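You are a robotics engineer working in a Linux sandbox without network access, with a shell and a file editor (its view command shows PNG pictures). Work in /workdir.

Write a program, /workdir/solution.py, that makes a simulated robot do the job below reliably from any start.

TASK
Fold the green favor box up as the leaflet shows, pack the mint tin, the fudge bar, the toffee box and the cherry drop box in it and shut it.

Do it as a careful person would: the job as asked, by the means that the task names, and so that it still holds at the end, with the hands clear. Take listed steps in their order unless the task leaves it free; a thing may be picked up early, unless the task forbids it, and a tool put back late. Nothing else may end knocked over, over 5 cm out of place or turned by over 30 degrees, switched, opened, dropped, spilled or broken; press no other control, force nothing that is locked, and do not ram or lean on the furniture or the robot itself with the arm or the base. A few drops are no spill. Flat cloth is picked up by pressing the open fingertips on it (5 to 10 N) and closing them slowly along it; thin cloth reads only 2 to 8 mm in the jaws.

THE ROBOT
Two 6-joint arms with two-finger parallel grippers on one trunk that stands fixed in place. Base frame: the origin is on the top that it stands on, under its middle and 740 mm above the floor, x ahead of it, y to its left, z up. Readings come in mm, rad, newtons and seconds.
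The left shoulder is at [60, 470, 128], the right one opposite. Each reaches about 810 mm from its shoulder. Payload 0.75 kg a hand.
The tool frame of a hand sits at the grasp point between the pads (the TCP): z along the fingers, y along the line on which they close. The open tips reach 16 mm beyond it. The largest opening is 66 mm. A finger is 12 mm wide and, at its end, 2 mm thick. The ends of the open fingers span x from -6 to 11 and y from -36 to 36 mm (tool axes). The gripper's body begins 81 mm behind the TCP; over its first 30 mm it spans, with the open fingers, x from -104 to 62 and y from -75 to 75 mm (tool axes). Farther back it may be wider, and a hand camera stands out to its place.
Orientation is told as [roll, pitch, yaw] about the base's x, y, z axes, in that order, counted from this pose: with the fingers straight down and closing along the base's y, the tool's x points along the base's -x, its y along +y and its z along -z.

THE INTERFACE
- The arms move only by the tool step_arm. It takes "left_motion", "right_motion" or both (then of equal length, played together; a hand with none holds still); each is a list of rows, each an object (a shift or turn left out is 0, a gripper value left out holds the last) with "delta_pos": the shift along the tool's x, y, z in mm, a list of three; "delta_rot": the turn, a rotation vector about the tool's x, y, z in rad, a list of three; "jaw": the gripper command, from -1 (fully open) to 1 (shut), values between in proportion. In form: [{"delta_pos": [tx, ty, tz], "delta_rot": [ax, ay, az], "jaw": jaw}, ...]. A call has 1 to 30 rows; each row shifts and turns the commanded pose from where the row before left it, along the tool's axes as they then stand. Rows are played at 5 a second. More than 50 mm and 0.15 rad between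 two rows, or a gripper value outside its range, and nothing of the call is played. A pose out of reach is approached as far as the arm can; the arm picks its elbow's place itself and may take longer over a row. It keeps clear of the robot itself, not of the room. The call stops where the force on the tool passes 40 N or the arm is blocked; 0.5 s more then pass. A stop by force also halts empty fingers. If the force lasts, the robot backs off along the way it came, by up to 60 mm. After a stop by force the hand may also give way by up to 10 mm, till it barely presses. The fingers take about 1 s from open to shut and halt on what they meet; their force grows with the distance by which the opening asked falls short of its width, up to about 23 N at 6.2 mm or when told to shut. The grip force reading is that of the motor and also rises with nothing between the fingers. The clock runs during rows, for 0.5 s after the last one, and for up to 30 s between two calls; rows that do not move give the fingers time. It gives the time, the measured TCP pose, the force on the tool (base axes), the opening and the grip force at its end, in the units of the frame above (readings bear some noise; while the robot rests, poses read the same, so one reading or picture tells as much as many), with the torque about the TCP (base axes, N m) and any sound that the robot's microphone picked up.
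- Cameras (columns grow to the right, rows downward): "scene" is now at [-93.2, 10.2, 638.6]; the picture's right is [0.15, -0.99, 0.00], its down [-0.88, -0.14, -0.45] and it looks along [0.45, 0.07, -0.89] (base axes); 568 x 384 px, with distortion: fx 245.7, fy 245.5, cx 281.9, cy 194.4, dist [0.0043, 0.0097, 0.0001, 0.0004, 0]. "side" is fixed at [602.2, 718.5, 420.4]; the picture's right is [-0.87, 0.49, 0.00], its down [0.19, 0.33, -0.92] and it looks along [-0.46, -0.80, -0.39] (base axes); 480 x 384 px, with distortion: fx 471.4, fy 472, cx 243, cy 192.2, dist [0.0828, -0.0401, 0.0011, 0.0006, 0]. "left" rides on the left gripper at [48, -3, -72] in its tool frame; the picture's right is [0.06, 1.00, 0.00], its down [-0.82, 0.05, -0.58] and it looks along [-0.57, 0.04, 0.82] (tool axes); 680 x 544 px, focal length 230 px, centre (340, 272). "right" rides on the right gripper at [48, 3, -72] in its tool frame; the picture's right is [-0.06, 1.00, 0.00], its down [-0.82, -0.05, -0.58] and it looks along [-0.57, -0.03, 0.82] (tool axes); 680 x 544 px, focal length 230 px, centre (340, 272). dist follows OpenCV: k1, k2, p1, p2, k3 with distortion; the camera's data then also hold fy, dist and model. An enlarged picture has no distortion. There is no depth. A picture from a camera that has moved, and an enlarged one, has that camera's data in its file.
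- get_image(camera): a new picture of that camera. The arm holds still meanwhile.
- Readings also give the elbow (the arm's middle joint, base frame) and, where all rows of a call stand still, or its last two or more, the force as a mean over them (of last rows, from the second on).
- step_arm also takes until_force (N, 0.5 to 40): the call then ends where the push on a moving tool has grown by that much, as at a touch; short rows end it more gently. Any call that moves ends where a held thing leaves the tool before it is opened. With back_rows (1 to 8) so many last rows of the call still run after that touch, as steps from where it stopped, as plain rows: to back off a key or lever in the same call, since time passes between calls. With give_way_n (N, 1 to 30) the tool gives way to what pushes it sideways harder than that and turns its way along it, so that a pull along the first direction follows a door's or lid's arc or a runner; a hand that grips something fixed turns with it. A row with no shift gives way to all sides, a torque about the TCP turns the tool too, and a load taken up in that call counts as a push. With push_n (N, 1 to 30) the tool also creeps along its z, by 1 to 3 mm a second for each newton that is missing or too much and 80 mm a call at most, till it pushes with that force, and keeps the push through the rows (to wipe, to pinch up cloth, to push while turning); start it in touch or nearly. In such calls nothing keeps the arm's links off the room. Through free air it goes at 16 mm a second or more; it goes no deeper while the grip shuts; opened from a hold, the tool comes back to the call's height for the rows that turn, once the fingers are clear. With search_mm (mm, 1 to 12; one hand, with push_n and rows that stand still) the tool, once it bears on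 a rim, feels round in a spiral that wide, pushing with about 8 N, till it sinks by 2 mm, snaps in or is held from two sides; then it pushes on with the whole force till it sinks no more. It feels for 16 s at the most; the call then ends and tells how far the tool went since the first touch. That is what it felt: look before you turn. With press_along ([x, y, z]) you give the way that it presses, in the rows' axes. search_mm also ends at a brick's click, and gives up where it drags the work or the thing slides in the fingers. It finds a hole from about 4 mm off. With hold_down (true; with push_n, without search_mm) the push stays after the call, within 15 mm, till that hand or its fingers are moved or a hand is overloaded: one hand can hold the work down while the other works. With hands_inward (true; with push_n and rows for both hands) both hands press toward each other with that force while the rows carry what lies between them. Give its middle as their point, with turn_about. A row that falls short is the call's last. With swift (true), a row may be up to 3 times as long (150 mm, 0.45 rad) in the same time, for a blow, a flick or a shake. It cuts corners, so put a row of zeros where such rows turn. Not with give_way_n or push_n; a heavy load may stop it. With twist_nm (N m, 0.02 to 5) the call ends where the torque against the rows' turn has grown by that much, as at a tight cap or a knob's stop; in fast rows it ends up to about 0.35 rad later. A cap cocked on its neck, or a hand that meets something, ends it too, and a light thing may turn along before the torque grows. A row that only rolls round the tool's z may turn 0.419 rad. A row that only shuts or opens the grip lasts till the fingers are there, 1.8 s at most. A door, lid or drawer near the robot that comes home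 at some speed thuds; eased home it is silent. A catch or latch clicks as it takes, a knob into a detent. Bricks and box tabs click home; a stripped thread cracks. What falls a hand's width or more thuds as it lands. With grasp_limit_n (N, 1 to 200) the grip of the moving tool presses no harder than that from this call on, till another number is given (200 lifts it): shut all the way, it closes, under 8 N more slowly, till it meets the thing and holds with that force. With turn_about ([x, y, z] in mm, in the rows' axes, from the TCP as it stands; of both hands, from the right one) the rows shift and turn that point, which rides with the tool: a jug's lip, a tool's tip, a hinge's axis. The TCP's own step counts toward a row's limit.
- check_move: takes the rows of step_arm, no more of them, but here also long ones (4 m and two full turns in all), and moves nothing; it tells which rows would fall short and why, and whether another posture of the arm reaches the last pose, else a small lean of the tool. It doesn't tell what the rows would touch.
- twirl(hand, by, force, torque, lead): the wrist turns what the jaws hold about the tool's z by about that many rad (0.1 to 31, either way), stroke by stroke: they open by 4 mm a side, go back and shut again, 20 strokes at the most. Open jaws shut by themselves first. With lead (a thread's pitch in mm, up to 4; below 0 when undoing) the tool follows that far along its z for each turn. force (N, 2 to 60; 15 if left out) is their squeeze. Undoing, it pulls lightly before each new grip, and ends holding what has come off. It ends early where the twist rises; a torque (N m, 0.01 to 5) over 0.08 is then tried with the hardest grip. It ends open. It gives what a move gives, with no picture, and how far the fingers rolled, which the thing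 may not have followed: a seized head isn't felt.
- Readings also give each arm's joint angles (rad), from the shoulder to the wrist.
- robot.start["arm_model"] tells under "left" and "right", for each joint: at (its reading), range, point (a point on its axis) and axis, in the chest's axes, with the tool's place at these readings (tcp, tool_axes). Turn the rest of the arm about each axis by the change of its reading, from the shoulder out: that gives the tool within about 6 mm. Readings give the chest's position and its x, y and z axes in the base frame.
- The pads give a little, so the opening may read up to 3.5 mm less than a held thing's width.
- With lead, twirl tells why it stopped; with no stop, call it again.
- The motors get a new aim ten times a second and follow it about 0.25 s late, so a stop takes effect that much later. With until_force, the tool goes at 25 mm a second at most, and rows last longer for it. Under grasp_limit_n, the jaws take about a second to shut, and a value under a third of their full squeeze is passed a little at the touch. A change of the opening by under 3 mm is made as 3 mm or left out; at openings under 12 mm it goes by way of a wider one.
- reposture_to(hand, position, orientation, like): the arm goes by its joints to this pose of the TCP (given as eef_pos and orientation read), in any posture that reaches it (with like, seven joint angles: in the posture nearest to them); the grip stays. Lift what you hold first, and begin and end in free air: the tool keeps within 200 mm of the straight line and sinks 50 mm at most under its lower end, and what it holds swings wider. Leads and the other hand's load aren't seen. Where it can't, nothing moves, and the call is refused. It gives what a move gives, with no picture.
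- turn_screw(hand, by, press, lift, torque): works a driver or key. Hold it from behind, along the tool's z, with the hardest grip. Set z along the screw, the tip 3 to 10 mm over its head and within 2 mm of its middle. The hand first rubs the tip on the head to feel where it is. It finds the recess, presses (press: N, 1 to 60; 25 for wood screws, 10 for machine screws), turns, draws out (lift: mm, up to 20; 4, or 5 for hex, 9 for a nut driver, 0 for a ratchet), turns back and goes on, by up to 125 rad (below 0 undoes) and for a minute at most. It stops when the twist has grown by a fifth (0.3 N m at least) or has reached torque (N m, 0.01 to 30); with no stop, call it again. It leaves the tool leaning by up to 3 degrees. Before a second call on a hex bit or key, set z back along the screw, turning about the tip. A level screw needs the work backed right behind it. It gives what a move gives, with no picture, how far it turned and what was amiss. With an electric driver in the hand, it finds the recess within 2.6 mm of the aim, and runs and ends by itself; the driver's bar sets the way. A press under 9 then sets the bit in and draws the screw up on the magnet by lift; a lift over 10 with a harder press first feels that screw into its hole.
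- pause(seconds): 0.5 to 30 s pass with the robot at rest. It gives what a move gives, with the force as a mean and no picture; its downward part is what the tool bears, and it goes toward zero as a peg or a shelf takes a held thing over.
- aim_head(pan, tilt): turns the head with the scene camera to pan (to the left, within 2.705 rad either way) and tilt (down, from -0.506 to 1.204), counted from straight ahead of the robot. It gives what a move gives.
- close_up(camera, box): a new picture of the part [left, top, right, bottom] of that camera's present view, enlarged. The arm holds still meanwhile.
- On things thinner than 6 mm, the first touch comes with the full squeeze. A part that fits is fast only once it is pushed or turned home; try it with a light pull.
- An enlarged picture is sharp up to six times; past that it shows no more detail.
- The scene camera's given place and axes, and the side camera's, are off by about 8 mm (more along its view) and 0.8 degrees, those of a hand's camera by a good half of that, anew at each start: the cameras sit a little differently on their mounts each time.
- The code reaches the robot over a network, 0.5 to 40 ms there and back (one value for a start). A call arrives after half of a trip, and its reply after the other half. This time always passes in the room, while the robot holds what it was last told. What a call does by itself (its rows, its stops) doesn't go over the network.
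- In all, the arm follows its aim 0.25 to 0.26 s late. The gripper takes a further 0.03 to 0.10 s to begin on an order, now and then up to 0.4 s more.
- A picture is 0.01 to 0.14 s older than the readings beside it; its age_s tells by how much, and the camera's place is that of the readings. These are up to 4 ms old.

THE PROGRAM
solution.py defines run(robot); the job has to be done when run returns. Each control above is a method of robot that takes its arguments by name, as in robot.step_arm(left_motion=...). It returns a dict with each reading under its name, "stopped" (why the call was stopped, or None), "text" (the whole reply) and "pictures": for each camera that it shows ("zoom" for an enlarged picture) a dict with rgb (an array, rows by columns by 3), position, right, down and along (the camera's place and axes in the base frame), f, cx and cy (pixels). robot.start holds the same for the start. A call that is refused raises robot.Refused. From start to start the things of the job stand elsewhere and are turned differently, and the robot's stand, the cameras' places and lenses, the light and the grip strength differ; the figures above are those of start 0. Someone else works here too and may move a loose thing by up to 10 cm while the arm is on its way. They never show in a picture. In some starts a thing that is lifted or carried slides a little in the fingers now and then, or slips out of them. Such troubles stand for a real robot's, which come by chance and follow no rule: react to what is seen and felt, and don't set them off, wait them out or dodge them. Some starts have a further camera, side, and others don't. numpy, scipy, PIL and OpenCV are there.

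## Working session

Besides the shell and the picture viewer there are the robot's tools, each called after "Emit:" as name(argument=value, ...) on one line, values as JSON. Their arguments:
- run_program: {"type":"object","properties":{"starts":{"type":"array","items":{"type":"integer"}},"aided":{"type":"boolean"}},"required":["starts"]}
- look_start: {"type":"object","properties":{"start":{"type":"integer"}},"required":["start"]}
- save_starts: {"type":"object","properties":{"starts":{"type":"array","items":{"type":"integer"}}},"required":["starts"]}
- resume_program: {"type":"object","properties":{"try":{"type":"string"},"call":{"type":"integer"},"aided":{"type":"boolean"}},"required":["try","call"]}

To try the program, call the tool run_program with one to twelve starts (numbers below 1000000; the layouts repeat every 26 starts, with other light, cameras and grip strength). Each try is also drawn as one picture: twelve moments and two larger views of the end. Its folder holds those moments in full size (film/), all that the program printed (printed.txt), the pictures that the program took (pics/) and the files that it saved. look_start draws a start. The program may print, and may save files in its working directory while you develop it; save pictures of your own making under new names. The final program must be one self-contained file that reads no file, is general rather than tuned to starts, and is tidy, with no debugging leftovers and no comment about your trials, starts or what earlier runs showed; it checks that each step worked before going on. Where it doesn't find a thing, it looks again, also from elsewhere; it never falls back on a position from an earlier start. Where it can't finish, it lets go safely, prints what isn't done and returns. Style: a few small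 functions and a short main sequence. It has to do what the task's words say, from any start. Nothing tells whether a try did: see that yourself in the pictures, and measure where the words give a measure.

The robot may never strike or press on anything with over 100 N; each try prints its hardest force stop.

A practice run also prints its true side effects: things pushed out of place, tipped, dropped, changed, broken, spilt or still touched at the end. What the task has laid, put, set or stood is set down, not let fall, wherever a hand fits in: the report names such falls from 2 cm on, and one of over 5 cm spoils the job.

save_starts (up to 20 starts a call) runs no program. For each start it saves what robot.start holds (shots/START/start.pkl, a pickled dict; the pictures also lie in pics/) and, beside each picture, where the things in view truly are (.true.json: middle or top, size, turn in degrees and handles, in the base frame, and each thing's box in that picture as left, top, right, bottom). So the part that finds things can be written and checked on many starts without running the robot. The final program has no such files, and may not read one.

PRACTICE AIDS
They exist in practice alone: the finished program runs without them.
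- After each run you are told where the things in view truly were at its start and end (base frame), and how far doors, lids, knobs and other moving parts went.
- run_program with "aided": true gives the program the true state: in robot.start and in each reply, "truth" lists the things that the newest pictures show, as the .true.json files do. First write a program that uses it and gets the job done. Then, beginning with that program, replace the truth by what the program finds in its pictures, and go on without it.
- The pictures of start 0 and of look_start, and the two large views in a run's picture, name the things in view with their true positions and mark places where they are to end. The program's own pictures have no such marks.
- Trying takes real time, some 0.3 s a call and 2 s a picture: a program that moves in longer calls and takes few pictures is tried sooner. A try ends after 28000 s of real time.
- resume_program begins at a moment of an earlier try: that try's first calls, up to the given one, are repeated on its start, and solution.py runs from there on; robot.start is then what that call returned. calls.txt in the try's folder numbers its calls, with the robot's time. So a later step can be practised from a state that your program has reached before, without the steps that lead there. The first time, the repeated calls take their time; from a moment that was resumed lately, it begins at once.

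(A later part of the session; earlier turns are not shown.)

```bash
cd /workdir; cat dev/p1_model.py dev/p2_see.py
```

```text
"""Folds the green favor box as its leaflet shows, packs the four sweets in it and shuts it.

Lengths are in mm and angles in degrees, but for joints. The box frame has its origin on the
table under the middle of the floor, x toward the front wall, y along it and z up.
"""
import re
from contextlib import suppress
from functools import partial

import cv2
import numpy as np
from scipy.ndimage import gaussian_filter, map_coordinates
from scipy.optimize import minimize
from scipy.spatial.transform import Rotation

X, Y, Z = np.eye(3)


class Failed(Exception):
    """A step did not work."""


# ---------------------------------------------------------------- poses

def unit(v):
    return np.asarray(v, float) / np.linalg.norm(v)


def pose(place=(0, 0, 0), axes=np.eye(3)):
    T = np.eye(4)
    T[:3, :3], T[:3, 3] = axes, place
    return T


def turn(axis, degrees, about=(0, 0, 0)):
    R = cv2.Rodrigues(np.radians(degrees) * np.asarray(axis, float))[0]
    return pose(about - R @ about, R)


def nudge(six):
    """The pose of a small shift and a rotation vector."""
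    return pose(six[:3]) @ turn(six[3:], 1)


def apply(T, points):
    return np.asarray(points, float) @ T[:3, :3].T + T[:3, 3]


def rotvec(R):
    return Rotation.from_matrix(R[:3, :3]).as_rotvec()


def between(A, B, share):
    R = A[:3, :3] @ cv2.Rodrigues(share * rotvec(A[:3, :3].T @ B[:3, :3]))[0]
    return pose(A[:3, 3] + share * (B[:3, 3] - A[:3, 3]), R)


# ---------------------------------------------------------------- the box

CARD = 3.0
FLOOR_X, FLOOR_Y, WALL, LID = 54.0, 93.2, 53.3, 104.0


def blank():
    """Each panel's parent, a point and the axis of its crease, and its outline on the flat blank."""
    def both(half):
        return half + [(x, -y) for x, y in half[::-1]]

    panels = {
        'floor': (None, (0, 0), Z, both([(54, 93.2), (-54, 93.2)])),
        'front': ('floor', (54, 0), -Y, both([(97, 3), (107.4, 11), (107.4, 90.2), (54, 90.2)])),
        'back': ('floor', (-54, 0), Y, both([(-54, 90.2), (-107.4, 90.2)])),
        'lid': ('back', (-107.4, 0), Y, both([(-107.4, 82), (-211.4, 82)])),
        'tuck': ('lid', (-211.4, 0), Y, both([(-211.4, 76.7), (-236, 76.7), (-246, 73.5), (-254.5, 65), (-257.5, 54)])),
    }
    ear = [(57.6, 90), (57.6, 134.6), (61.4, 139.1), (89.5, 139.1), (103.5, 114), (105.6, 90)]
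    wing = [(-110, 82), (-110, 86), (-114.7, 96), (-121, 103.4), (-129, 110), (-140, 117.4), (-153.5, 125),
            (-189, 125), (-204.2, 82)]
    for side, mark in ((1, '+'), (-1, '-')):
        for name, parent, crease, outline in (
                ('front ear', 'front', 90, ear),
                ('back ear', 'back', 90, [(-x, y) for x, y in ear]),
                ('outer', 'floor', 93.2, [(55.5, 93.2), (55.5, 146.2), (-55.5, 146.2), (-55.5, 93.2)]),
                ('top', 'outer' + mark, 146.2, [(51.5, 146.2), (51.2, 153.2), (-51.2, 153.2), (-51.5, 146.2)]),
                ('inner', 'top' + mark, 153.2, [(51.2, 153.2), (48.6, 203.4), (-48.6, 203.4), (-51.2, 153.2)]),
                ('wing', 'lid', 82, wing)):
            panels[name + mark] = (parent, (0, side * crease), side * X, [(x, side * y) for x, y in outline])
    return panels


PANELS = blank()
NAMES = list(PANELS)
OUTLINES = [[(x, y, CARD / 2) for x, y in panel[3]] for panel in PANELS.values()]
SLOTS = [[(a * x, b * y) for x, y in ((17.6, 84.2), (39.6, 84.2), (39.6, 88.6), (17.6, 88.6))]
         for a in (1, -1) for b in (1, -1)]


def panel_poses(angles):
    """How each panel has moved from the flat blank, in the box frame, at these fold angles."""
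    poses = {'floor': np.eye(4)}
    for name in NAMES[1:]:
        parent, point, axis, _ = PANELS[name]
        poses[name] = poses[parent] @ turn(axis, angles.get(name, 0), np.array([*point, CARD / 2]))
    return poses


def inside(outline, point):
    return cv2.pointPolygonTest(np.float32(outline), (float(point[0]), float(point[1])), False) > 0


def edge_samples():
    """Points along the cut edges: panel number, place on the blank, outward normal, and whether
    a neighbour lies against that edge while the blank is flat."""
    rows = []
    outlines = [(k, PANELS[name][3], 1) for k, name in enumerate(NAMES) if k] + [(0, slot, -1) for slot in SLOTS]
    for k, outline, outward in outlines:
        corners = np.array(outline, float)
        for a, b in zip(corners, np.roll(corners, -1, 0)):
            length = np.linalg.norm(b - a)
            normal = np.array([b[1] - a[1], a[0] - b[0]]) / length
            normal *= -outward if inside(outline, (a + b) / 2 + 0.3 * normal) else outward
            for along in np.linspace(2, length - 2, int(length / 3)) if length > 6 else ():
                point = a + (b - a) * along / length
                near = [reach for reach in (0.5, 4) if k and any(inside(p[3], point + reach * normal)
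                                                                 for p in PANELS.values())]
                if 0.5 not in near:
                    rows.append((k, *point, *normal, bool(near)))
    rows = np.array(rows)
    flat = np.zeros((len(rows), 1))
    return rows[:, 0].astype(int), np.c_[rows[:, 1:3], flat + CARD / 2], np.c_[rows[:, 3:5], flat], rows[:, 5] > 0


EDGE_PANEL, EDGE_POINT, EDGE_NORMAL, EDGE_SLIT = edge_samples()
PANEL_MAP = np.full((480, 560), -1, np.int32)
for number, panel in enumerate(PANELS.values()):
    cv2.fillPoly(PANEL_MAP, [np.int32(np.round(np.array(panel[3]) + (280, 240)))], number)


def hidden(points, own, eye, poses):
    """Which of the points some other panel hides from the eye."""
    covered = np.zeros(len(points), bool)
    for k, T in enumerate(poses):
        a, b = apply(np.linalg.inv(T), eye), apply(np.linalg.inv(T), points)
        share = (CARD / 2 - a[2]) / (b[:, 2] - a[2] + 1e-9)
        hit = a + share[:, None] * (b - a)
        column, row = np.clip(hit[:, :2] + (280.5, 240.5), 0, (559, 479)).astype(int).T
        covered |= (share > 0) & (share < 1) & (PANEL_MAP[row, column] == k) & (own != k)
    return covered


# ---------------------------------------------------------------- the sweets

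SWEET_HEIGHT = 17.0
# Length, width and the range of hues, as an angle in the plane of log(red / green) and log(blue / green).
SWEETS = {'fudge bar': (75, 34, (304, 342)), 'cherry drop box': (70, 36, (345, 395)),
          'mint tin': (60, 40, (105, 165)), 'toffee box': (65, 42, (265, 303))}


def sweet_corners(name, place, level=0):
    """The corners of a sweet whose place is x, y and the bearing of its length."""
    length, width, _ = SWEETS[name]
    corners = [(x * length / 2, y * width / 2, z) for z in (0, SWEET_HEIGHT) for x, y in ((1, 1), (-1, 1), (-1, -1), (1, -1))]
    return apply(pose((*place[:2], level)) @ turn(Z, place[2]), corners)


# ---------------------------------------------------------------- the arms

HANDS = ('left', 'right')
SIDE = {'left': 1, 'right': -1}
JOINTS = [0, 1, 3, 4, 5, 6]
FINGERTIP = pose((3.5, 0, 16.4))
# The outline of a finger's end as its camera sees it: outer edge, end, inner edge (fingertip frame, shut).
FINGER_END = np.array([(9.6, 2.1, -15.6), (5.1, 0, -0.6), (-5.05, 0, -0.6), (-9.55, 1.0, -15.6)])
OPEN = 66.0


def read_tool(reply, hand):
    axes = Rotation.from_euler('xyz', reply[hand + '_orientation']).as_matrix() @ np.diag([-1.0, 1, -1])
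    return pose(reply[hand + '_eef_pos'], axes)


class Chain:
    """An arm's kinematics as its motors see them."""

    def __init__(self, start, hand):
        model, chest = start['arm_model'][hand], np.array(start['chest position'])
        self.rest, self.range = np.array(model['at'])[JOINTS], np.array(model['range'])[JOINTS]
        self.points = np.array(model['point'])[JOINTS] + chest
        self.axes = np.array([unit(model['axis'][j]) for j in JOINTS])
        self.tool = pose(model['tcp'] + chest, Rotation.from_matrix(np.transpose(model['tool_axes'])).as_matrix())

    def links(self, q):
        T, moved = np.eye(4), []
        for axis, point, angle in zip(self.axes, self.points, np.degrees(q - self.rest)):
            T = T @ turn(axis, angle, point)
            moved.append(T)
        return np.array(moved)

    def forward(self, q):
        return self.links(q)[-1] @ self.tool

    def jacobian(self, q):
        links = self.links(q)
        axes = np.einsum('jab,jb->ja', links[:, :3, :3], self.axes)
        points = np.einsum('jab,jb->ja', links[:, :3, :3], self.points) + links[:, :3, 3]
        return np.vstack([np.cross(axes, (links[-1] @ self.tool)[:3, 3] - points).T, axes.T])

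    def solve(self, goal, q, forward=None):
        """The joint angles next to q at which forward gives the goal, and by how much that is missed."""
        forward, scale = forward or self.forward, np.array([1, 1, 1, 200, 200, 200])
        for _ in range(60):
            T = forward(q)
            error = np.r_[goal[:3, 3] - T[:3, 3], rotvec(goal[:3, :3] @ T[:3, :3].T)] * scale
            if np.abs(error).max() < 0.02:
                break
            J = self.jacobian(q) * scale[:, None]
            step = np.linalg.solve(J.T @ J + 4 * np.eye(6), J.T @ error)
            q = q + step * min(1, 0.3 / np.abs(step).max())
        return q, np.abs(error).max()


# ---------------------------------------------------------------- seeing

class Picture:
    def __init__(self, data):
        self.rgb, self.focal = data['rgb'], data['f']
        self.centre = np.array([data['cx'], data['cy']]) - 0.5
        if 'dist' in data:
            lens = np.array([[self.focal, 0, self.centre[0]], [0, data['fy'], self.centre[1]], [0, 0, 1]])
            self.rgb = cv2.undistort(self.rgb, lens, np.array(data['dist'], float))
        axes = Rotation.from_matrix(np.c_[data['right'], data['down'], data['along']]).as_matrix()
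        self.told = pose(data['position'], axes)
        colour = self.rgb.astype(np.float32)
        self.green = colour[..., 1] - colour[..., 0]
        self.light = colour.max(2)
        self.card = self.green > 0.13 * self.light + 4

    def project(self, camera, points):
        seen = (points - camera[:3, 3]) @ camera[:3, :3]
        return seen[..., :2] / np.maximum(seen[..., 2:], 1e-3) * self.focal + self.centre

    def patches(self, hues):
        """The convex outlines of the patches, pale or vivid, whose hue against the table's white lies in a range."""
        colour = cv2.GaussianBlur(self.rgb.astype(np.float32), (0, 0), 0.8)
        dimmest = colour.min(2)
        colour /= np.median(colour[dimmest >= np.percentile(dimmest, 85)], axis=0)
        red, green, blue = np.log(colour + 0.04).transpose(2, 0, 1)
        hue = np.degrees(np.arctan2(blue - green, red - green))
        tinted = ((hue - hues[0]) % 360 < hues[1] - hues[0]) & (colour.max(2) > 0.15)
        for vivid in (0.14, 0.3):
            mask = np.uint8(tinted & (np.hypot(blue - green, red - green) > vivid))
            mask = cv2.morphologyEx(mask, cv2.MORPH_OPEN, np.ones((3, 3)))
            mask = cv2.morphologyEx(mask, cv2.MORPH_CLOSE, np.ones((5, 5)))
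            found = cv2.findContours(mask, cv2.RETR_EXTERNAL, cv2.CHAIN_APPROX_SIMPLE)[0]
            yield from (np.float32(cv2.convexHull(patch)[:, 0]) for patch in found if cv2.contourArea(patch) > 30)


def sample(image, pixels, outside=np.nan):
    return map_coordinates(image, [pixels[..., 1], pixels[..., 0]], order=1, cval=outside)


def normals(pixels, along, outward):
    """Unit normals in the picture of edges through pixels and along, pointing to outward's side."""
    normal = (along - pixels)[:, ::-1] * (1, -1)
    normal *= np.sign((normal * (outward - pixels)).sum(1))[:, None]
    return normal / (np.linalg.norm(normal, axis=1)[:, None] + 1e-9)


def steepest_fall(image, pixels, normal, reach):
    """How far along each normal the image falls most steeply, and how steeply per pixel."""
    steps = np.arange(-reach - 1, reach + 1.01, 0.5)
    profile = sample(gaussian_filter(image, max(0.7, reach / 10)), pixels[:, None] + normal[:, None] * steps[:, None])
    fall = np.nan_to_num(profile[:, :-2] - profile[:, 2:])
    k = (fall * np.exp(-0.5 * (steps[1:-1] / reach) ** 2))[:, 1:-1].argmax(1) + 1
    before, peak, after = (fall[np.arange(len(k)), k + d] for d in (-1, 0, 1))
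    shift = np.clip(0.5 * (before - after) / np.minimum(before - 2 * peak + after, -1e-6), -1, 1)
    return steps[k + 1] + 0.5 * shift, peak * (peak >= np.maximum(before, after))


class Belief:
    """A Kalman filter over the errors of the arms and the cameras, the box's pose and its fold angles."""

    def __init__(self, chains):
        spreads = {'scene': [6, 6, 6, 0.6, 0.6, 0.6], 'box': [0.01] * 6, 'folds': [0.01] * (len(NAMES) - 1),
                   'jitter': [0.01] * 6}
        for hand in HANDS:
            spreads.update({hand + ' joints': [1, 0.7, 0.7, 3, 3, 4], hand + ' base': [2, 2, 2, 0.4, 0.4, 0.4],
                            hand + ' tip': [1, 0.7, 1], hand + ' camera': [4, 4, 4, 0.4, 0.4, 0.4]})
        ends = np.cumsum([len(s) for s in spreads.values()])
        self.index = {key: np.arange(end - len(s), end) for (key, s), end in zip(spreads.items(), ends)}
        self.index.update({name: self.index['folds'][k:k + 1] for k, name in enumerate(NAMES[1:])})
        self.x = np.zeros(ends[-1])
        self.P = np.diag(np.concatenate(list(spreads.values())) ** 2.0)
        self.chains = chains

    def __getitem__(self, key):
        return self.x[self.index[key]]

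    def reset(self, key, spread, value=None):
        """Forgets what is known of these numbers, down to the given spread."""
        i = self.index[key]
        self.P[i, :] = self.P[:, i] = 0
        self.P[i, i] = np.square(spread)
        if value is not None:
            self.x[i] = value

    def angles(self):
        return dict(zip(NAMES[1:], self['folds']))

    def box(self):
        x, y, z, roll, pitch, yaw = self['box']
        return pose((x, y, z)) @ turn(Z, yaw) @ turn((roll, pitch, 0), 1)

    def panels(self):
        return self.box() @ np.array(list(panel_poses(self.angles()).values()))

    def fingertip(self, hand, q):
        """The true pose of the middle between the fingers' ends at these motor angles."""
        chain = self.chains[hand]
        shoulder = pose(chain.points[1])
        tool = chain.forward(q + np.radians(self[hand + ' joints']))
        return (shoulder @ nudge(self[hand + ' base']) @ np.linalg.inv(shoulder) @ tool @ FINGERTIP
                @ pose(self[hand + ' tip']))

    def slopes(self, function, keys):
        """The derivatives of a function of the state, by the state's numbers under these keys."""
        value = function()
        slopes = np.zeros(value.shape + self.x.shape)
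        for i in np.concatenate([self.index[key] for key in keys]):
            self.x[i] += 0.01
            slopes[..., i] = (function() - value) / 0.01
            self.x[i] -= 0.01
        return slopes

    def fit(self, measure, reaches):
        """Updates the state from edges sought over ever shorter reaches (pixels); gives the share that fit.
        measure(reach) gives each edge's offset, its derivatives, and the number of edges sought."""
        start, knowledge = self.x.copy(), np.linalg.inv(self.P)
        for reach in reaches:
            offset, slopes, sought = measure(reach)
            step, trust = np.zeros_like(self.x), np.ones(len(offset))
            for _ in range(6):
                weighted = slopes.T * trust / max(1.5, reach / 2) ** 2
                total = knowledge + weighted @ slopes
                step = np.linalg.solve(total, weighted @ offset - knowledge @ (self.x - start))
                trust = 1 / (1 + ((offset - slopes @ step) / max(0.8, reach / 4)) ** 2) ** 2
            self.x += step
        self.P = np.linalg.inv(total)
        return (np.abs(offset - slopes @ step) < 1.2).sum() / max(sought, 1)


class View:
    """A picture, and where its camera truly was as far as the belief knows."""

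    def __init__(self, belief, data, arm=None):
        self.belief, self.picture, self.arm = belief, Picture(data), arm
        self.keys = ['scene', 'jitter']
        if arm:
            self.q, self.gap = arm.q.copy(), arm.gap
            self.keys = [arm.hand + part for part in (' joints', ' base', ' tip', ' camera')] + ['jitter']

    def mount(self):
        return self.arm.mount @ nudge(self.belief[self.arm.hand + ' camera'])

    def camera(self):
        if self.arm:
            camera = self.belief.fingertip(self.arm.hand, self.q) @ self.mount()
        else:
            camera = self.picture.told @ nudge(self.belief['scene'])
        return camera @ nudge(self.belief['jitter'])

    def outline(self):
        """The box's cut edges in sight: their numbers, a function for their pixels, and their normals."""
        poses, camera = self.belief.panels(), self.camera()
        T = poses[EDGE_PANEL]
        middle = np.einsum('nab,nb->na', T[:, :3, :3], EDGE_POINT) + T[:, :3, 3]
        sight = camera[:3, 3] - middle
        facing = (sight * T[:, :3, 2]).sum(1) / np.linalg.norm(sight, axis=1)
        on_face = EDGE_POINT + np.outer(np.sign(facing) * CARD / 2, Z)

        def pixels(which, shift=0):
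            moved = self.belief.panels()[EDGE_PANEL[which]]
            points = np.einsum('nab,nb->na', moved[:, :3, :3], (on_face + shift)[which]) + moved[:, :3, 3]
            return self.picture.project(self.camera(), points)

        every = np.arange(len(middle))
        inward = middle + T[:, :3, 2] * (np.sign(facing) * CARD / 2)[:, None] \
            - np.einsum('nab,nb->na', T[:, :3, :3], EDGE_NORMAL)
        shown = (np.abs(facing) > 0.15) & (-sight @ camera[:3, 2] > 20) & ~hidden(inward, EDGE_PANEL, camera[:3, 3], poses)
        shown &= np.isfinite(sample(self.picture.green, pixels(every))) & ~(EDGE_SLIT & (middle[:, 2] < 8))
        which = every[shown]
        normal = normals(pixels(which), pixels(which, np.cross(EDGE_NORMAL, Z)), pixels(which, EDGE_NORMAL))
        return which, lambda: pixels(which), normal

    def box_edges(self, reach):
        picture = self.picture
        _, locate, normal = self.outline()
        pixels = locate()
        offset, fall = steepest_fall(picture.green, pixels, normal, reach)
        found = pixels + normal * offset[:, None]
        on_card = sample(picture.green, found - 2.5 * normal, 0) > 12
        good = on_card & (fall > 5 / max(1, reach / 7))
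        if reach > 4:
            good &= sample(picture.light, found + 5 * normal, 0) > 75
        slopes = self.belief.slopes(lambda: (locate() * normal).sum(1), self.keys + ['box', 'folds'])
        return offset[good], slopes[good], (sample(picture.green, pixels - 2.5 * normal, 0) > 12).sum()

    def finger_edges(self, reach):
        share = np.linspace(0.15, 0.85, 12)[:, None, None]
        points = (FINGER_END[:-1] + share * np.diff(FINGER_END, axis=0)).reshape(-1, 3) + (0, self.gap / 2, 0)
        along = np.tile(np.diff(FINGER_END, axis=0), (12, 1)) / 20
        outward = np.tile([(1, 0, 0), (0, -1, 0), (0, -1, 0)], (12, 1))
        points, along, outward = (np.vstack([a, a * (1, -1, 1)]) for a in (points, along, outward))

        def locate(shift=0):
            return self.picture.project(self.mount(), points + shift)

        normal = normals(locate(), locate(along), locate(outward))
        offset, fall = steepest_fall(-np.sqrt(self.picture.light), locate(), normal, reach)
        good = fall > 0.4 / max(1, reach / 7)
        slopes = self.belief.slopes(lambda: (locate() * normal).sum(1), [self.arm.hand + ' camera'])
        return 2 * offset[good], 2 * slopes[good], len(points)

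    def search_box(self):
        """Steps each loose number of the box to where its shape covers the most green and the least ground.
        Gives how much of the green in sight that explains."""
        belief, picture, camera = self.belief, self.picture, self.camera()
        pixels = np.indices(picture.card.shape)[::-1].reshape(2, -1).T
        off_leaflet = self.on_plane(pixels, 0)[:, 0].reshape(picture.card.shape) > -50
        evidence = np.where(picture.card, 1, -1 * (picture.light > 75)) * off_leaflet
        doubt = 25 * (picture.focal / np.linalg.norm(camera[:3, 3] - belief.box()[:3, 3])) ** 2
        start, spread = belief.x.copy(), np.sqrt(np.diag(belief.P))

        def cover():
            shape = np.zeros(evidence.shape, np.uint8)
            for T, outline in zip(belief.panels(), OUTLINES):
                cv2.fillPoly(shape, [np.int32(16 * picture.project(camera, apply(T, outline)))], 1, shift=4)
            return (evidence * shape).sum()

        def merit(i, value):
            belief.x[i] = value
            return cover() - doubt * abs(value - start[i]) / spread[i]

        loose = [i for i in np.r_[belief.index['box'], belief.index['folds']] if spread[i] > 3]
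        for reach in (3, 2, 1, 0.5, 0.2):
            for i in loose:
                belief.x[i] = max(belief.x[i] + spread[i] * np.linspace(-reach, reach, 13), key=lambda v: merit(i, v))
        belief.P[loose, loose] = 9
        return cover() / max((evidence > 0).sum(), 1)

    def fit_box(self, reaches):
        self.belief.reset('jitter', [0.4, 0.4, 0.4, 0.15, 0.15, 0.15] if self.arm else [0.2] * 3 + [0.02] * 3, 0)
        return self.belief.fit(self.box_edges, reaches)

    def on_plane(self, pixels, height):
        camera, picture = self.camera(), self.picture
        rays = np.c_[(pixels - picture.centre) / picture.focal, np.ones(len(pixels))] @ camera[:3, :3].T
        return camera[:3, 3] + rays * ((height - camera[2, 3]) / rays[:, 2])[:, None]

    def from_above(self, image, frame, size, step):
        """The image laid onto the plane z = 0 of a frame: rows run along its x, columns along its y."""
        x, y = np.meshgrid(*(np.arange(-s, s + step / 2, step) for s in size), indexing='ij')
        pixels = self.picture.project(self.camera(), apply(frame, np.stack([x, y, 0 * x], -1))).astype(np.float32)
        return cv2.remap(image, pixels[..., 0], pixels[..., 1], cv2.INTER_LINEAR)


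def find_blank(view):
    """Where the flat blank lies (x, y, yaw), from its green shape, and how well that matches."""
    table = view.from_above(np.float32(view.picture.card), pose((200, 0, CARD)), (520, 580), 4)
    best = (0, None)
    for yaw in np.arange(-70, 71, 2):
        turned = cv2.getRotationMatrix2D((280, 240), -yaw, 0.25) + ((0, 0, -208), (0, 0, -168))
        shape = cv2.warpAffine(np.float32(PANEL_MAP >= 0), turned, (145, 145)).T
        _, score, _, (column, row) = cv2.minMaxLoc(cv2.matchTemplate(table, shape, cv2.TM_CCOEFF_NORMED))
        if score > best[0]:
            best = (score, (4 * (row + 72) - 320, 4 * (column + 72) - 580, yaw))
    return best


def find_sweet(view, name, level=0, allowed=lambda place: True):
    """How well the best patch of a sweet's colour matches its shape (0 to 1), and its place."""
    camera, best = view.camera(), (0, None)

    def mismatch(place, patch):
        shape = cv2.convexHull(np.float32(view.picture.project(camera, sweet_corners(name, place, level))))
        shared = cv2.intersectConvexConvex(shape, patch)[0]
        return 1 - shared / (cv2.contourArea(shape) + cv2.contourArea(patch) - shared)

    for patch in view.picture.patches(SWEETS[name][2]):
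        flat = np.float32(view.on_plane(patch, level + SWEET_HEIGHT - 4)[:, :2])
        middle = (flat.min(0) + flat.max(0)) / 2
        if not (600 < cv2.contourArea(flat) < 9000 and allowed(middle)):
            continue
        start = min(([*middle, bearing] for bearing in range(0, 180, 10)), key=lambda place: mismatch(place, patch))
        fit = minimize(mismatch, start, (patch,), 'Nelder-Mead',
                       options={'initial_simplex': start + 5 * np.eye(4, 3), 'xatol': 0.1, 'fatol': 1e-3})
        best = max(best, (1 - fit.fun, fit.x), key=lambda found: found[0])
    return best


def find_far_edge(view):
    """How far ahead the table ends."""
    blue = np.float32(view.picture.rgb[..., 2])
    table = view.from_above(blue, pose((380, 0, 0)), (180, 420), 2)
    fall = np.median((table[:-4] - table[4:]) / (table[:-4] + table[4:] + 1), axis=1)
    return 204 + 2 * fall.argmax()
```

```bash
cd /workdir; cat dev/p3_move.py dev/p4_cal.py
```

```text
# ---------------------------------------------------------------- moving

STIFFNESS = np.array([60, 265, 227, 78, 37, 10.4])
FRICTION = np.array([4, 16, 10, 4, 5, 4]) * 1e-3


def grasp(tip, bearing, lean, roll=0):
    """A pose of the fingertips. The hand leans from upright toward a bearing. At roll 0 the fingers close
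    across that bearing, with the camera underneath."""
    return pose(tip) @ turn(Z, bearing) @ turn(Y, lean) @ turn(Z, roll) @ turn(X, 180)


class Arm:
    """Plans in true poses of the fingertips and leads the soft joints by what their friction holds back."""

    def __init__(self, start, hand, belief):
        self.hand, self.side, self.belief, self.chain = hand, SIDE[hand], belief, belief.chains[hand]
        self.mount = np.linalg.inv(read_tool(start, hand) @ FINGERTIP) @ Picture(start['pictures'][hand]).told
        self.sag, self.fit, self.taken_from = np.zeros(3), 0, None
        self.read(start)
        self.let_be()

    def read(self, reply):
        rough = np.array(reply[self.hand + '_joint angles'])[JOINTS]
        self.q = self.chain.solve(read_tool(reply, self.hand), rough)[0]
        self.gap = reply[self.hand + '_finger_gap']

    def let_be(self):
        """Takes the measured pose as the commanded one, as the robot does at the start and after a stop."""
        self.aim, self.command = self.q.copy(), self.chain.forward(self.q)
        self.heading, self.bias, self.push = np.zeros(6), np.zeros(6), np.zeros(3)

    def tip(self, q=None):
        return self.belief.fingertip(self.hand, self.q if q is None else q)

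    @property
    def goal(self):
        return self.tip(self.aim)

    @property
    def is_aside(self):
        return self.goal[2, 3] > 160 and abs(self.goal[1, 3]) > 280

    @property
    def facing(self):
        """The sign of the box's y on this arm's side."""
        return self.side if self.belief.box()[0, 0] > 0 else -self.side

    def at(self, tip, bearing, lean, roll=0, lower=0):
        """A grasp in the box frame, told as for the left hand and mirrored for the right. With the gap
        between the fingers given as lower, the point is that of the lower finger."""
        s = self.facing
        return self.belief.box() @ grasp(np.multiply(tip, (1, s, 1)), s * bearing, lean, s * roll) \
            @ pose((0, -s * np.sign(roll) * lower / 2, 0))

    def joints_for(self, goal, q):
        q, miss = self.chain.solve(goal, q, self.tip)
        if miss > 1 or (q < self.chain.range[:, 0] + 0.02).any() or (q > self.chain.range[:, 1] - 0.02).any():
            raise Failed(f'the {self.hand} hand cannot reach {np.round(goal[:3, 3])}')
        return q

    def posture_for(self, goal):
        """The joint angles for a goal with the forearm turned least."""
        found = []
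        for bend, roll in ((1, 0), (1, 2), (1, -2), (-1, 0), (-1, 2), (-1, -2)):
            try:
                found.append(self.joints_for(goal, np.r_[self.chain.rest[:3], 0, bend, roll]))
            except Failed:
                pass
        if not found:
            raise Failed(f'the {self.hand} hand cannot reach {np.round(goal[:3, 3])}')
        return min(found, key=lambda q: abs(q[3]) + (q[4] < 0))

    def row(self, q, push):
        """The row that takes the joints to q, with the fingertips pushing with a force (N) on what they touch."""
        self.heading = np.clip(self.heading + (q - self.aim) / 1e-3, -1, 1)
        self.bias *= np.exp(-np.abs(q - self.aim) / 0.04)
        self.aim, self.push = q, push
        strain = self.chain.jacobian(q)[:3].T @ push / 1000 / STIFFNESS
        self.heading = np.clip(self.heading + 0.3 * strain / FRICTION, -1, 1)
        lag = FRICTION * self.heading
        reach = np.hypot(*(apply(self.chain.forward(q), (0, 0, -100)) - self.chain.points[1])[:2])
        lag[1] += (reach - 330) * (2.2e-5 * self.heading[1] - 5.5e-5)
        command = pose(-self.sag) @ self.chain.forward(q + lag + self.bias + strain)
        step = np.linalg.inv(self.command) @ command
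        self.command = command
        return {'delta_pos': step[:3, 3].tolist(), 'delta_rot': rotvec(step).tolist()}


class Rig:
    def __init__(self, robot):
        self.robot, self.reply = robot, robot.start
        self.belief = Belief({hand: Chain(robot.start, hand) for hand in HANDS})
        self.arms = self.left, self.right = [Arm(robot.start, hand, self.belief) for hand in HANDS]
        self.scene = Picture(robot.start['pictures']['scene'])
        self.edge, self.sweets, self.amiss, self.clicks = None, {}, None, 0

    def nearer(self, place):
        return self.left if place[1] > 0 else self.right

    def call(self, control, **arguments):
        self.reply = getattr(self.robot, control)(**arguments)
        self.clicks += self.reply['text'].count('click')
        for arm in self.arms if control in ('step_arm', 'pause') else ():
            arm.read(self.reply)
        return self.reply

    def play(self, plans, gap=None, **options):
        """Plays each arm's list of joint angles and pushes. Card that slips from the fingers is no cause to stop."""
        gap, slips = gap or {}, 0
        while any(plans.values()):
            rows = {arm: [arm.row(*step) if step else {} for step in plan[:30]] for arm, plan in plans.items()}
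            for arm in gap:
                rows[arm][0]['jaw'] = 1 - 2 * gap[arm] / OPEN
            stop = self.call('step_arm', **{arm.hand + '_motion': rows[arm] for arm in rows}, **options)['stopped']
            done = 30
            if 'short by' in self.reply['text']:
                stop = 'the pose is out of reach'
            if stop:
                log('STOP', stop)
                for arm in self.arms:
                    arm.let_be()
                slips += 1
                if 'left the tool' not in stop or slips > 3 or any(arm.taken_from is not None for arm in plans):
                    raise Failed('a move was stopped: ' + stop)
                done = int(re.search(r'row (\d+)', stop)[1]) - 1
            plans = {arm: plan[done:] for arm, plan in plans.items()}

    def move(self, paths, speed=120, gap=None, push=None):
        """Leads each arm through its list of poses, at a speed in mm/s. The fingers go to their gap at
        once; the push (N, per arm) is reached by the end of the first stretch."""
        plans = {arm: [(arm.aim, arm.push)] for arm in paths}
        for goals in zip(*paths.values()):
            starts = [arm.tip(plan[-1][0]) for arm, plan in plans.items()]
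            pushes = [(plan[-1][1], np.array((push or {}).get(arm, (0, 0, 0)), float)) for arm, plan in plans.items()]
            span = max(max(np.linalg.norm(b[:3, 3] - a[:3, 3]) * 5 / speed,
                           np.linalg.norm(rotvec(a.T @ b)) / min(0.09, speed / 700), np.linalg.norm(g - f) / 2.5)
                       for a, b, (f, g) in zip(starts, goals, pushes))
            count = max(1, int(np.ceil(span - 0.1)))
            for share in np.arange(1, count + 1) / count:
                for (arm, plan), a, b, (f, g) in zip(plans.items(), starts, goals, pushes):
                    plan.append((arm.joints_for(between(a, b, share), plan[-1][0]), f + share * (g - f)))
        self.play({arm: plan[1:] for arm, plan in plans.items()}, gap)

    def swing(self, goals, gap=None):
        """Takes arms by their joints to poses in free air, and learns there how far they sag."""
        ways = {arm: np.linspace(arm.aim, arm.posture_for(goal), 41) for arm, goal in goals.items()}
        steps = [np.linalg.inv(arm.tip(p)) @ arm.tip(q) for arm, way in ways.items() for p, q in zip(way, way[1:])]
        count = int(np.ceil(40 * max(max(np.linalg.norm(T[:3, 3]) / 30, np.linalg.norm(rotvec(T)) / 0.1)
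                                     for T in steps)))
        count = max(count, *(int(np.abs(way[-1] - way[0]).max() / 0.14) + 1 for way in ways.values()))
        self.play({arm: [(q, np.zeros(3)) for q in np.linspace(way[0], way[-1], count + 1)[1:]]
                   for arm, way in ways.items()}, gap)
        for arm in goals:
            arm.sag = np.clip(arm.sag + 0.3 * (arm.tip() - arm.goal)[:3, 3], -8, 8)

    def clear(self, arm, goals):
        """Whether the arm passes through these poses without meeting the robot itself."""
        way = list(np.linspace(arm.aim, arm.posture_for(goals[0]), 9)[1:])
        for goal in goals[1:]:
            way.append(arm.joints_for(goal, way[-1]))
        poses = [arm.command] + [arm.chain.forward(q) for q in way]
        steps = [np.linalg.inv(a) @ b for a, b in zip(poses, poses[1:])]
        rows = [{'delta_pos': step[:3, 3].tolist(), 'delta_rot': rotvec(step).tolist()} for step in steps]
        return 'fall short' not in self.call('check_move', **{arm.hand + '_motion': rows})['text']

    def settle(self, *arms, within=0.7):
        """Corrects the commands of hands in free air till they stand at their goals."""
        for _ in range(5):
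            off = [arm for arm in arms if np.linalg.norm((arm.tip() - arm.goal)[:3, 3]) > within]
            if not off:
                return
            for arm in off:
                error = arm.aim - arm.q
                matters = np.linalg.norm(arm.chain.jacobian(arm.q)[:3], axis=0) * np.abs(error) > within / 2
                back = matters & (error * arm.heading < 0)
                arm.heading = np.where(back, np.sign(error), arm.heading)
                arm.bias = np.where(back, -0.35 * FRICTION * arm.heading, arm.bias + 0.9 * error * matters).clip(-0.04, 0.04)
            self.play({arm: [(arm.aim, arm.push)] for arm in off})

    def grip(self, gaps, force=200):
        self.play({arm: [None] for arm in gaps}, gaps, grasp_limit_n=force)

    def wait(self, seconds):
        self.call('pause', seconds=seconds)

    def hand_view(self, arm):
        return View(self.belief, self.call('get_image', camera=arm.hand)['pictures'][arm.hand], arm)

    def scene_view(self, points=None, margin=6):
        """The head's picture, enlarged to the part that shows the points if any are given."""
        if points is None:
            return View(self.belief, self.call('get_image', camera='scene')['pictures']['scene'])
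        pixels = self.scene.project(self.scene.told @ nudge(self.belief['scene']), np.array(points, float))
        size = np.array(self.scene.rgb.shape[1::-1])
        box = np.r_[np.clip(pixels.min(0) - margin, 0, size - 20), np.clip(pixels.max(0) + margin, 20, size)]
        return View(self.belief, self.call('close_up', camera='scene', box=box.tolist())['pictures']['zoom'])


# ---------------------------------------------------------------- getting ready

def hand(arm, tip, out=0, ahead=0, roll=0):
    """A pose of the fingertips. Upright, the fingers point down and close along x, with the camera on the
    arm's own side. The hand is rolled about the fingers, then leant out to that side and ahead to +x."""
    upright = pose(axes=np.c_[arm.side * Y, arm.side * X, -Z])
    return pose(tip) @ turn(Y, ahead) @ turn(X, -arm.side * out) @ turn(Z, arm.side * roll) @ upright


def place_blank(rig):
    view = rig.scene_view()
    match, place = find_blank(view)
    if match < 0.6:
        raise Failed('the flat box is not in sight')
    rig.belief.reset('box', [20, 20, 0.01, 0.01, 0.01, 5], [place[0], place[1], 0, 0, 0, place[2]])
    view.fit_box((6, 4, 3, 2))


def calibrate(rig):
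    """Learns where the fingertips and the cameras truly are, from views of the flat blank."""
    rig.call('aim_head', pan=0, tilt=1.1)
    rig.scene = rig.scene_view().picture
    stances = (((250, 190, 150), 20, 0, 20), ((300, 170, 110), 30, 25, 60), ((290, 130, 70), 10, 10, 95),
               ((230, 150, 70), 50, 0, 0), ((200, 150, 90), 25, -15, -70), ((230, 130, 110), 20, 0, 0))
    for k, ((x, y, z), *lean) in enumerate(stances):
        rig.move({arm: [hand(arm, (x, arm.side * y, z), *lean)] for arm in rig.arms}, gap={arm: OPEN for arm in rig.arms})
        if k == 0:
            place_blank(rig)
        for arm in rig.arms:
            view = rig.hand_view(arm)
            if k < 3:
                rig.belief.fit(view.finger_edges, (20, 12, 6, 3, 2) if k == 0 else (4, 2))
            arm.fit = view.fit_box((40, 30, 20, 12, 8, 5, 3, 2) if k < 3 else (12, 6, 3, 2))
            log('cal', k, arm.hand, round(arm.fit, 2))
    rig.scene_view(apply(rig.belief.box(), EDGE_POINT)).fit_box((8, 4, 2))
    rig.edge = find_far_edge(rig.scene_view())
    log('scene', rig.belief['box'], 'edge', rig.edge)


def is_calibrated(rig):
    return min(arm.fit for arm in rig.arms) > 0.35
```

```bash
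cd /workdir; cat dev/p5_fold.py
```

```text
# ---------------------------------------------------------------- folding

OVERHANG, HOME = 82, (230, 0, -180)


def polar(centre, radius, angle, below=0):
    """A point of a panel that has turned up by an angle about centre, as (outward, up), or one below it."""
    c, s = np.cos(np.radians(angle)), np.sin(np.radians(angle))
    return centre[0] + radius * c + below * s, centre[1] + radius * s - below * c


def own(arm, panel):
    """The name of that one of a pair of panels which lies on an arm's side."""
    return panel + ('+' if arm.facing > 0 else '-')


def raised(T, height):
    return pose((0, 0, height)) @ T


def backed(T, distance):
    return T @ pose((0, 0, -distance))


def press(rig, spots, force=9, clear=45):
    """Sets fingertips down on the card."""
    rig.move({arm: [raised(T, clear), raised(T, 8)] for arm, T in spots.items()})
    rig.move({arm: [T] for arm, T in spots.items()}, speed=40)
    rig.move({arm: [T] for arm, T in spots.items()}, push={arm: (0, 0, -force) for arm in spots})


def lift_off(rig, *arms, height=60):
    rig.move({arm: [arm.goal, raised(arm.goal, 10)] for arm in arms}, speed=60)
    rig.move({arm: [raised(arm.goal, height)] for arm in arms})


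def stand_by(rig, *arms):
    """Takes hands aside, out of the head's sight of the box."""
    rig.swing({arm: grasp((290, 300 * arm.side, 170), -45 * arm.side + 180, 5) for arm in arms})


def rise(rig, arm, height):
    if arm.goal[2, 3] < height:
        rig.move({arm: [raised(arm.goal, height - arm.goal[2, 3])]})


def retreat(rig):
    for arm in rig.arms:
        rise(rig, arm, 90)
    stand_by(rig, *rig.arms)


def let_go(rig, *arms, gap=40):
    rig.grip({arm: gap for arm in arms})
    rig.move({arm: [backed(arm.goal, 70)] for arm in arms})


def expect(rig, spread, angles):
    for name, angle in angles.items():
        rig.belief.reset(name, spread, angle)


def look(rig, *guesses, spread=10, arm=None):
    """Finds the box anew, from the head or an arm, folded about as in the one of these guesses that fits best."""
    belief = rig.belief
    before = belief.x.copy(), belief.P.copy()
    extent = [apply(belief.box() @ T, outline) for guess in guesses or [{}]
              for T, outline in zip(panel_poses({**belief.angles(), **guess}).values(), OUTLINES)]
    for shift, yaw, margin in ((10, 5, 12), (40, 15, 60)):
        view, fits = rig.hand_view(arm) if arm else rig.scene_view(np.vstack(extent), margin), []
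        for guess in guesses or [{}]:
            belief.x, belief.P = (part.copy() for part in before)
            belief.reset('box', [shift, shift, 0.01, 0.01, 0.01, yaw])
            expect(rig, spread, guess)
            fits.append((view.search_box(), belief.x, belief.P))
        match, belief.x, belief.P = max(fits, key=lambda fit: fit[0])
        if match > 0.7:
            share = view.fit_box((8, 4, 2))
            log('look', np.array([f[0] * 100 for f in fits]), round(share, 2), belief['box'][[0, 1, 5]], {k: round(v) for k, v in belief.angles().items() if any(k in g for g in guesses)})
            return belief.angles()
        log('look BAD', np.array([f[0] * 100 for f in fits]))
    belief.x, belief.P = before
    raise Failed('the box is not as expected')


def near(rig, x, yaw, within):
    """Whether the box stands straight ahead at this distance and bearing."""
    return (np.abs(rig.belief['box'][[0, 1, 5]] - (x, 0, yaw)) < np.multiply(within, (1, 2, 0.8))).all()


def pinch(rig, *arms):
    rig.grip({arm: 0 for arm in arms}); log('pinch', [arm.gap for arm in arms])
    if min(arm.gap for arm in arms) < 1:
        raise Failed('the fingers missed the card')


def square_up(rig):
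    """Slides the flat blank under the fingertips till its front wall hangs squarely over the far edge."""
    spots = {arm: arm.at((-10, 115, 3), 90, 30, 90) for arm in rig.arms}
    rig.swing({arm: raised(T, 60) for arm, T in spots.items()}, gap={arm: 0 for arm in rig.arms})
    press(rig, spots, 4)
    for _ in range(4):
        look(rig)
        if near(rig, rig.edge - OVERHANG, 0, 4):
            break
        box, goal = rig.belief.box(), pose((rig.edge - OVERHANG, 0, 0))
        way = [between(box, goal, share) @ np.linalg.inv(box) for share in (0.25, 0.5, 0.75, 1)]
        rig.move({arm: [pose(apply(T, arm.goal[:3, 3]), arm.goal[:3, :3]) for T in way] for arm in rig.arms},
                 speed=50, push={arm: arm.push for arm in rig.arms})
        rig.belief.x[rig.belief.index['box']] = rig.edge - OVERHANG, 0, 0, 0, 0, 0
    lift_off(rig, *rig.arms)


def is_square(rig):
    look(rig)
    return near(rig, rig.edge - OVERHANG, 0, 5)


def raise_front(rig):
    """Folds the front wall up with a finger from under its overhang, and past upright so that it stays."""
    left, right = rig.arms

    def finger(radius, angle):
        x, z = polar((FLOOR_X, CARD / 2), radius, angle)
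        return right.at((x, 35, z), 52, 50 - 0.2 * max(0, angle - 90))

    hold = left.at((-35, 0, 3.5), 110, 35)
    rig.swing({left: raised(hold, 50), right: raised(finger(85, 0), 60)}, gap={left: OPEN, right: 0})
    press(rig, {left: hold})
    look(rig)
    rig.move({right: [finger(85, 10), finger(78, -12)]})
    rig.move({right: [finger(50, -17)]}, speed=40)
    rig.move({right: [finger(46, angle) for angle in np.linspace(-10, 165, 15)]}, speed=60)
    state(rig, 'over')
    rig.wait(18)
    rig.move({right: [finger(46, angle) for angle in (150, 130, 110, 90)] + [finger(90, 70)]})
    lift_off(rig, left, right, height=90)


def front_stands(rig):
    return look(rig, *({'front': wall, 'front ear+': ear, 'front ear-': ear} for wall, ear in ((90, -20), (45, 0), (0, 0))))['front'] > 78


def half_turn(start, end):
    """The box's way, as x, y and yaw, by the middle of the table where it has room to turn."""
    way = np.linspace(start, end, 13)[1:]
    way[:, :2] += ((245, 20) - way[:, :2]) * np.minimum(1, 1.3 * np.sin(np.radians(way[:, 2:])) ** 2)
    return way


def turn_round(rig):
    """Takes the box by its front wall and slides it round, till its lid hangs over the far edge."""
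    arm, goal = rig.left, (rig.edge - OVERHANG - 4, 0, -180)
    spot = apply(panel_poses(rig.belief.angles())['front'], (92, 32, CARD / 2))
    grip = rig.belief.box() @ grasp((*spot[:2], 30), 0, 0, -90)
    rig.swing({arm: backed(grip, 60)}, gap={arm: 40})
    rig.move({arm: [grip]}, speed=80)
    rig.settle(arm, within=1.5)
    pinch(rig, arm); state(rig, 'gripped')
    held = np.linalg.inv(rig.belief.box()) @ grip
    way = half_turn(rig.belief['box'][[0, 1, 5]], goal)
    rig.move({arm: [pose((x, y, 1)) @ turn(Z, yaw) @ held for x, y, yaw in way]}, speed=70)
    rig.belief.x[rig.belief.index['box'][[0, 1, 5]]] = goal
    let_go(rig, arm, gap=30)


def is_turned(rig):
    look(rig)
    return near(rig, rig.edge - OVERHANG - 4, -180, 10)


def raise_back(rig):
    """Folds the back wall up, and past upright, by a wing of the overhanging lid."""
    left, right = rig.arms

    def wing(back, lid, out=0):
        box = rig.belief.box()
        return box @ panel_poses({'back': back, 'lid': lid})['lid'] @ np.linalg.inv(box) \
            @ right.at((-170, 98 + out, CARD / 2), 100, 90, -90)

    hold = left.at((14, -40, 3.5), 0, 14, 180)
    rig.swing({left: raised(hold, 75), right: raised(wing(0, 0, 50), 130)}, gap={left: OPEN, right: OPEN})
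    press(rig, {left: hold})
    rig.move({right: [wing(0, -4, 50), wing(0, -4)]}, speed=80)
    pinch(rig, right)
    forward = rig.belief.box()[:3, 0]
    rig.move({right: [wing(back, 0) for back in np.linspace(10, 80, 7)]}, speed=70, push={right: Z}); state(rig, '80')
    rig.move({right: [wing(95, -15), wing(110, -33)]}, speed=40, push={right: 3 * forward - 2 * Z}); state(rig, '110')
    rig.move({right: [wing(123, -48), wing(137, -62)]}, speed=40, push={right: 2.5 * forward - 6 * Z}); full(rig, '137')
    force = 7
    for _ in range(8):
        rig.move({right: [wing(150, -68)]}, speed=20, push={right: -force * Z})
        rig.wait(2); state(rig, f'bear {force:.0f}')
        force = np.clip(force + 0.5 * (right.tip() - right.goal)[2, 3], 0, 18)
    full(rig, 'waited')
    rig.move({right: [wing(135, -60), wing(104, -48)]}, speed=70)
    rig.grip({right: 50}); full(rig, 'open')
    rig.move({right: [wing(92, -42), wing(92, -42, 60)]}, speed=70); full(rig, 'out')
    lift_off(rig, left, height=100)


def back_stands(rig):
    guesses = ({'back': wall, 'lid': lid, 'back ear+': ear, 'back ear-': ear}
               for wall, lid, ear in ((90, -42, -30), (45, 0, 0), (0, 0, 0)))
    return look(rig, *guesses)['back'] > 75


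def hold_front(rig, arm):
    """Pinches the front wall, holding it upright and the box on the table."""
    x = apply(panel_poses(rig.belief.angles())['front'], (92, 0, CARD / 2))[0]
    over = arm.at((x, 48, 28), 90, 15, 180)
    box = rig.belief.box()
    hold = box @ turn(Y, 2.5, (FLOOR_X, 0, 0)) @ np.linalg.inv(box) @ arm.at((FLOOR_X, 48, 28), 90, 15, 180)
    rig.swing({arm: backed(over, 60)}, gap={arm: 40})
    rig.move({arm: [over]}, speed=80)
    rig.settle(arm, within=1.5)
    rig.move({arm: [hold]}, speed=10, gap={arm: 0})
    expect(rig, 2, {'front': 88})


def fold_ear(rig, arm, wall):
    """Sweeps an ear inward, far enough that it springs back to square."""
    name = own(arm, wall + ' ear')
    end = 1 if wall == 'front' else -1

    def finger(angle, radius=39):
        ear = panel_poses({**rig.belief.angles(), name: angle})[name]
        x, y, _ = apply(ear, (end * 76, arm.facing * (90 + radius), -7))
        if wall == 'front':
            return arm.at((x, abs(y), 18), 105, 20, 165)
        bearing, lean = (np.interp(angle, (55, 90, 125, 160), v) for v in ((90, 90, 55, 35), (40, 24, 15, 18)))
        return arm.at((x, abs(y), 18), bearing, lean, 290 - bearing)

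    start = rig.belief[name][0] - 18
    outside = finger(start, 39 if wall == 'front' else 64)
    rig.swing({arm: raised(backed(outside, 45), 30)}, gap={arm: 0})
    rig.move({arm: [backed(outside, 45), outside, finger(start)]})
    rig.move({arm: [finger(angle) for angle in np.linspace(start, 158, 10)[1:]]}, speed=70)
    rig.wait(5); full(rig, name)
    rig.move({arm: [finger(angle) for angle in (140, 115, 90, 70)]})
    rig.move({arm: [backed(arm.goal, 30), raised(backed(arm.goal, 30), 40)]}); full(rig, 'rest')
    expect(rig, 3, {name: 88})


def fold_ears(rig):
    """Draws the box back from the edge and folds the ears that are still out."""
    for arm, other in (rig.arms[::-1], rig.arms):
        hold_front(rig, other); state(rig, 'held')
        shift = pose((*(HOME[:2] - rig.belief['box'][:2]), 0))
        if np.linalg.norm(shift[:3, 3]) > 10:
            rig.move({other: [raised(shift @ other.goal, 1), shift @ other.goal]}, speed=70)
            rig.belief.x[rig.belief.index['box'][:2]] = HOME[:2]; state(rig, 'slid')
        look(rig)
        for wall in ('back', 'front'):
            if rig.belief[own(arm, wall + ' ear')] < 45:
                fold_ear(rig, arm, wall)
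        let_go(rig, other); state(rig, 'let go')


def ears_are_in(rig):
    ears = {name: 88 for name in NAMES if 'ear' in name}
    look(rig, {'back': 84, 'lid': -42})
    angles = look(rig, ears, spread=50)
    expect(rig, 3, {name: 88 for name in ears if angles[name] > 45})
    return min(angles[name] for name in ears) > 45


def right_back(rig, arm):
    """Draws the back wall upright again by an ear: the inner walls roll over only between upright walls."""
    def ear(back):
        box = rig.belief.box()
        return box @ turn(Y, back - 90, (-FLOOR_X, 0, CARD / 2)) @ np.linalg.inv(box) \
            @ arm.at((-27, 90, 24), 90, 0, 90) @ turn(Y, 20)

    rig.swing({arm: backed(ear(84), 65)}, gap={arm: 40})
    rig.move({arm: [ear(84)]}, speed=80)
    rig.grip({arm: 0}); full(rig, 'ear')
    rig.move({arm: [ear(95)]}, speed=30, push={arm: -3 * Z}); full(rig, 'upright')
    let_go(rig, arm); full(rig, 'righted')
    expect(rig, 2, {'back': 88})


def astride(arm, y, z, lean=48, gap=0):
    return arm.at((12, y, z), 90, lean, -90, gap)


def roll_side(rig, arm, other, heel):
    """Raises an outer wall and rolls its inner wall over the ears. The other hand holds the box, and tilts
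    it about its far end, the heel, to let a finger under the card."""
    rig.swing({arm: astride(arm, 228, 60)}, gap={arm: 0})
    rig.move({arm: [astride(arm, 222, 7)]}, speed=80)
    rig.settle(arm, within=1.5)
    box, hold = rig.belief.box(), other.goal
    tilted = box @ turn(X, 5 * arm.facing, (0, -heel * arm.facing, 0)) @ np.linalg.inv(box) @ hold
    rig.move({other: [raised(tilted, 4)]}, speed=30); full(rig, 'lifted')
    rig.move({arm: [astride(arm, 188, 8)]}, speed=50)
    rig.move({other: [hold], arm: [astride(arm, 185, 20)]}, speed=30, push={other: -4 * Z})
    rig.move({arm: [astride(arm, 176, 42)]}, speed=60)
    rig.grip({arm: 48})
    rig.move({arm: [astride(arm, *polar((FLOOR_Y, 1.5), 89, a), 48, -48) for a in (55, 70, 85, 95)]}, speed=70); full(rig, 'up')
    rig.move({arm: [astride(arm, y, z, lean, 48) for y, z, lean in ((103, 48, 48), (98, 38, 45), (97, 36, 28), (97, 33, 10))]},
             speed=60); full(rig, 'down')
    for gap, z in ((44, 18), (40, 7), (30, 7), (22, 7), (14, 7)):
        rig.move({arm: [astride(arm, 96, z, 1, gap)]}, speed=40, gap={arm: gap}); state(rig, f'gap {gap}')
    seat_tabs(rig, arm)


def seat_tabs(rig, *arms):
    """Squeezes rolled walls and leans inward, so that the inner fingertips drive the tabs into their slots."""
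    rig.grip({arm: 0 for arm in arms}); tabs(rig, 'shut')
    rig.move({arm: [astride(arm, 90, 8, lean) for lean in (-7, 0)] for arm in arms}, speed=8); state(rig, 'seated'); tabs(rig)


def straddle(rig, *arms):
    rig.swing({arm: astride(arm, 90, 90, 0) for arm in arms}, gap={arm: 34 for arm in arms})
    rig.move({arm: [astride(arm, 90, 8, 0)] for arm in arms}, speed=60)
    seat_tabs(rig, *arms)


def fold_sides(rig):
    left, right = rig.arms
    if rig.belief[own(left, 'outer')] > 80:
        straddle(rig, left)
    else:
        hold_front(rig, right)
        right_back(rig, left)
        roll_side(rig, left, right, 205)
        let_go(rig, right)
    if rig.belief[own(right, 'outer')] < 80:
        roll_side(rig, right, left, 95)
    let_go(rig, left, right, gap=30)


def sides_stand(rig):
    def side(mark, *angles):
        return {panel + mark: angle for panel, angle in zip(('outer', 'top', 'inner'), angles)}

    states = ((90, 88, 92), (45, 45, 45), (0, 0, 0))
    angles = look(rig, *({**side('+', *a), **side('-', *b)} for a in states for b in states), spread=3)
    return min(angles['outer+'], angles['outer-']) > 80


def lock_sides(rig):
    """Presses the rolled walls home."""
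    if not tabs_have_clicked(rig):
        straddle(rig, *rig.arms)
        let_go(rig, *rig.arms, gap=30)
    spots = {arm: arm.at((6, 89, 56), 90, 0, 180) for arm in rig.arms}
    rig.swing({arm: raised(T, 40) for arm, T in spots.items()}, gap={arm: 44 for arm in rig.arms})
    press(rig, spots, 12, clear=20)
    rig.wait(2); state(rig, 'pressed')
    lift_off(rig, *rig.arms, height=40); tabs(rig, 'lifted')


def tabs_have_clicked(rig):
    return rig.clicks >= 4
```

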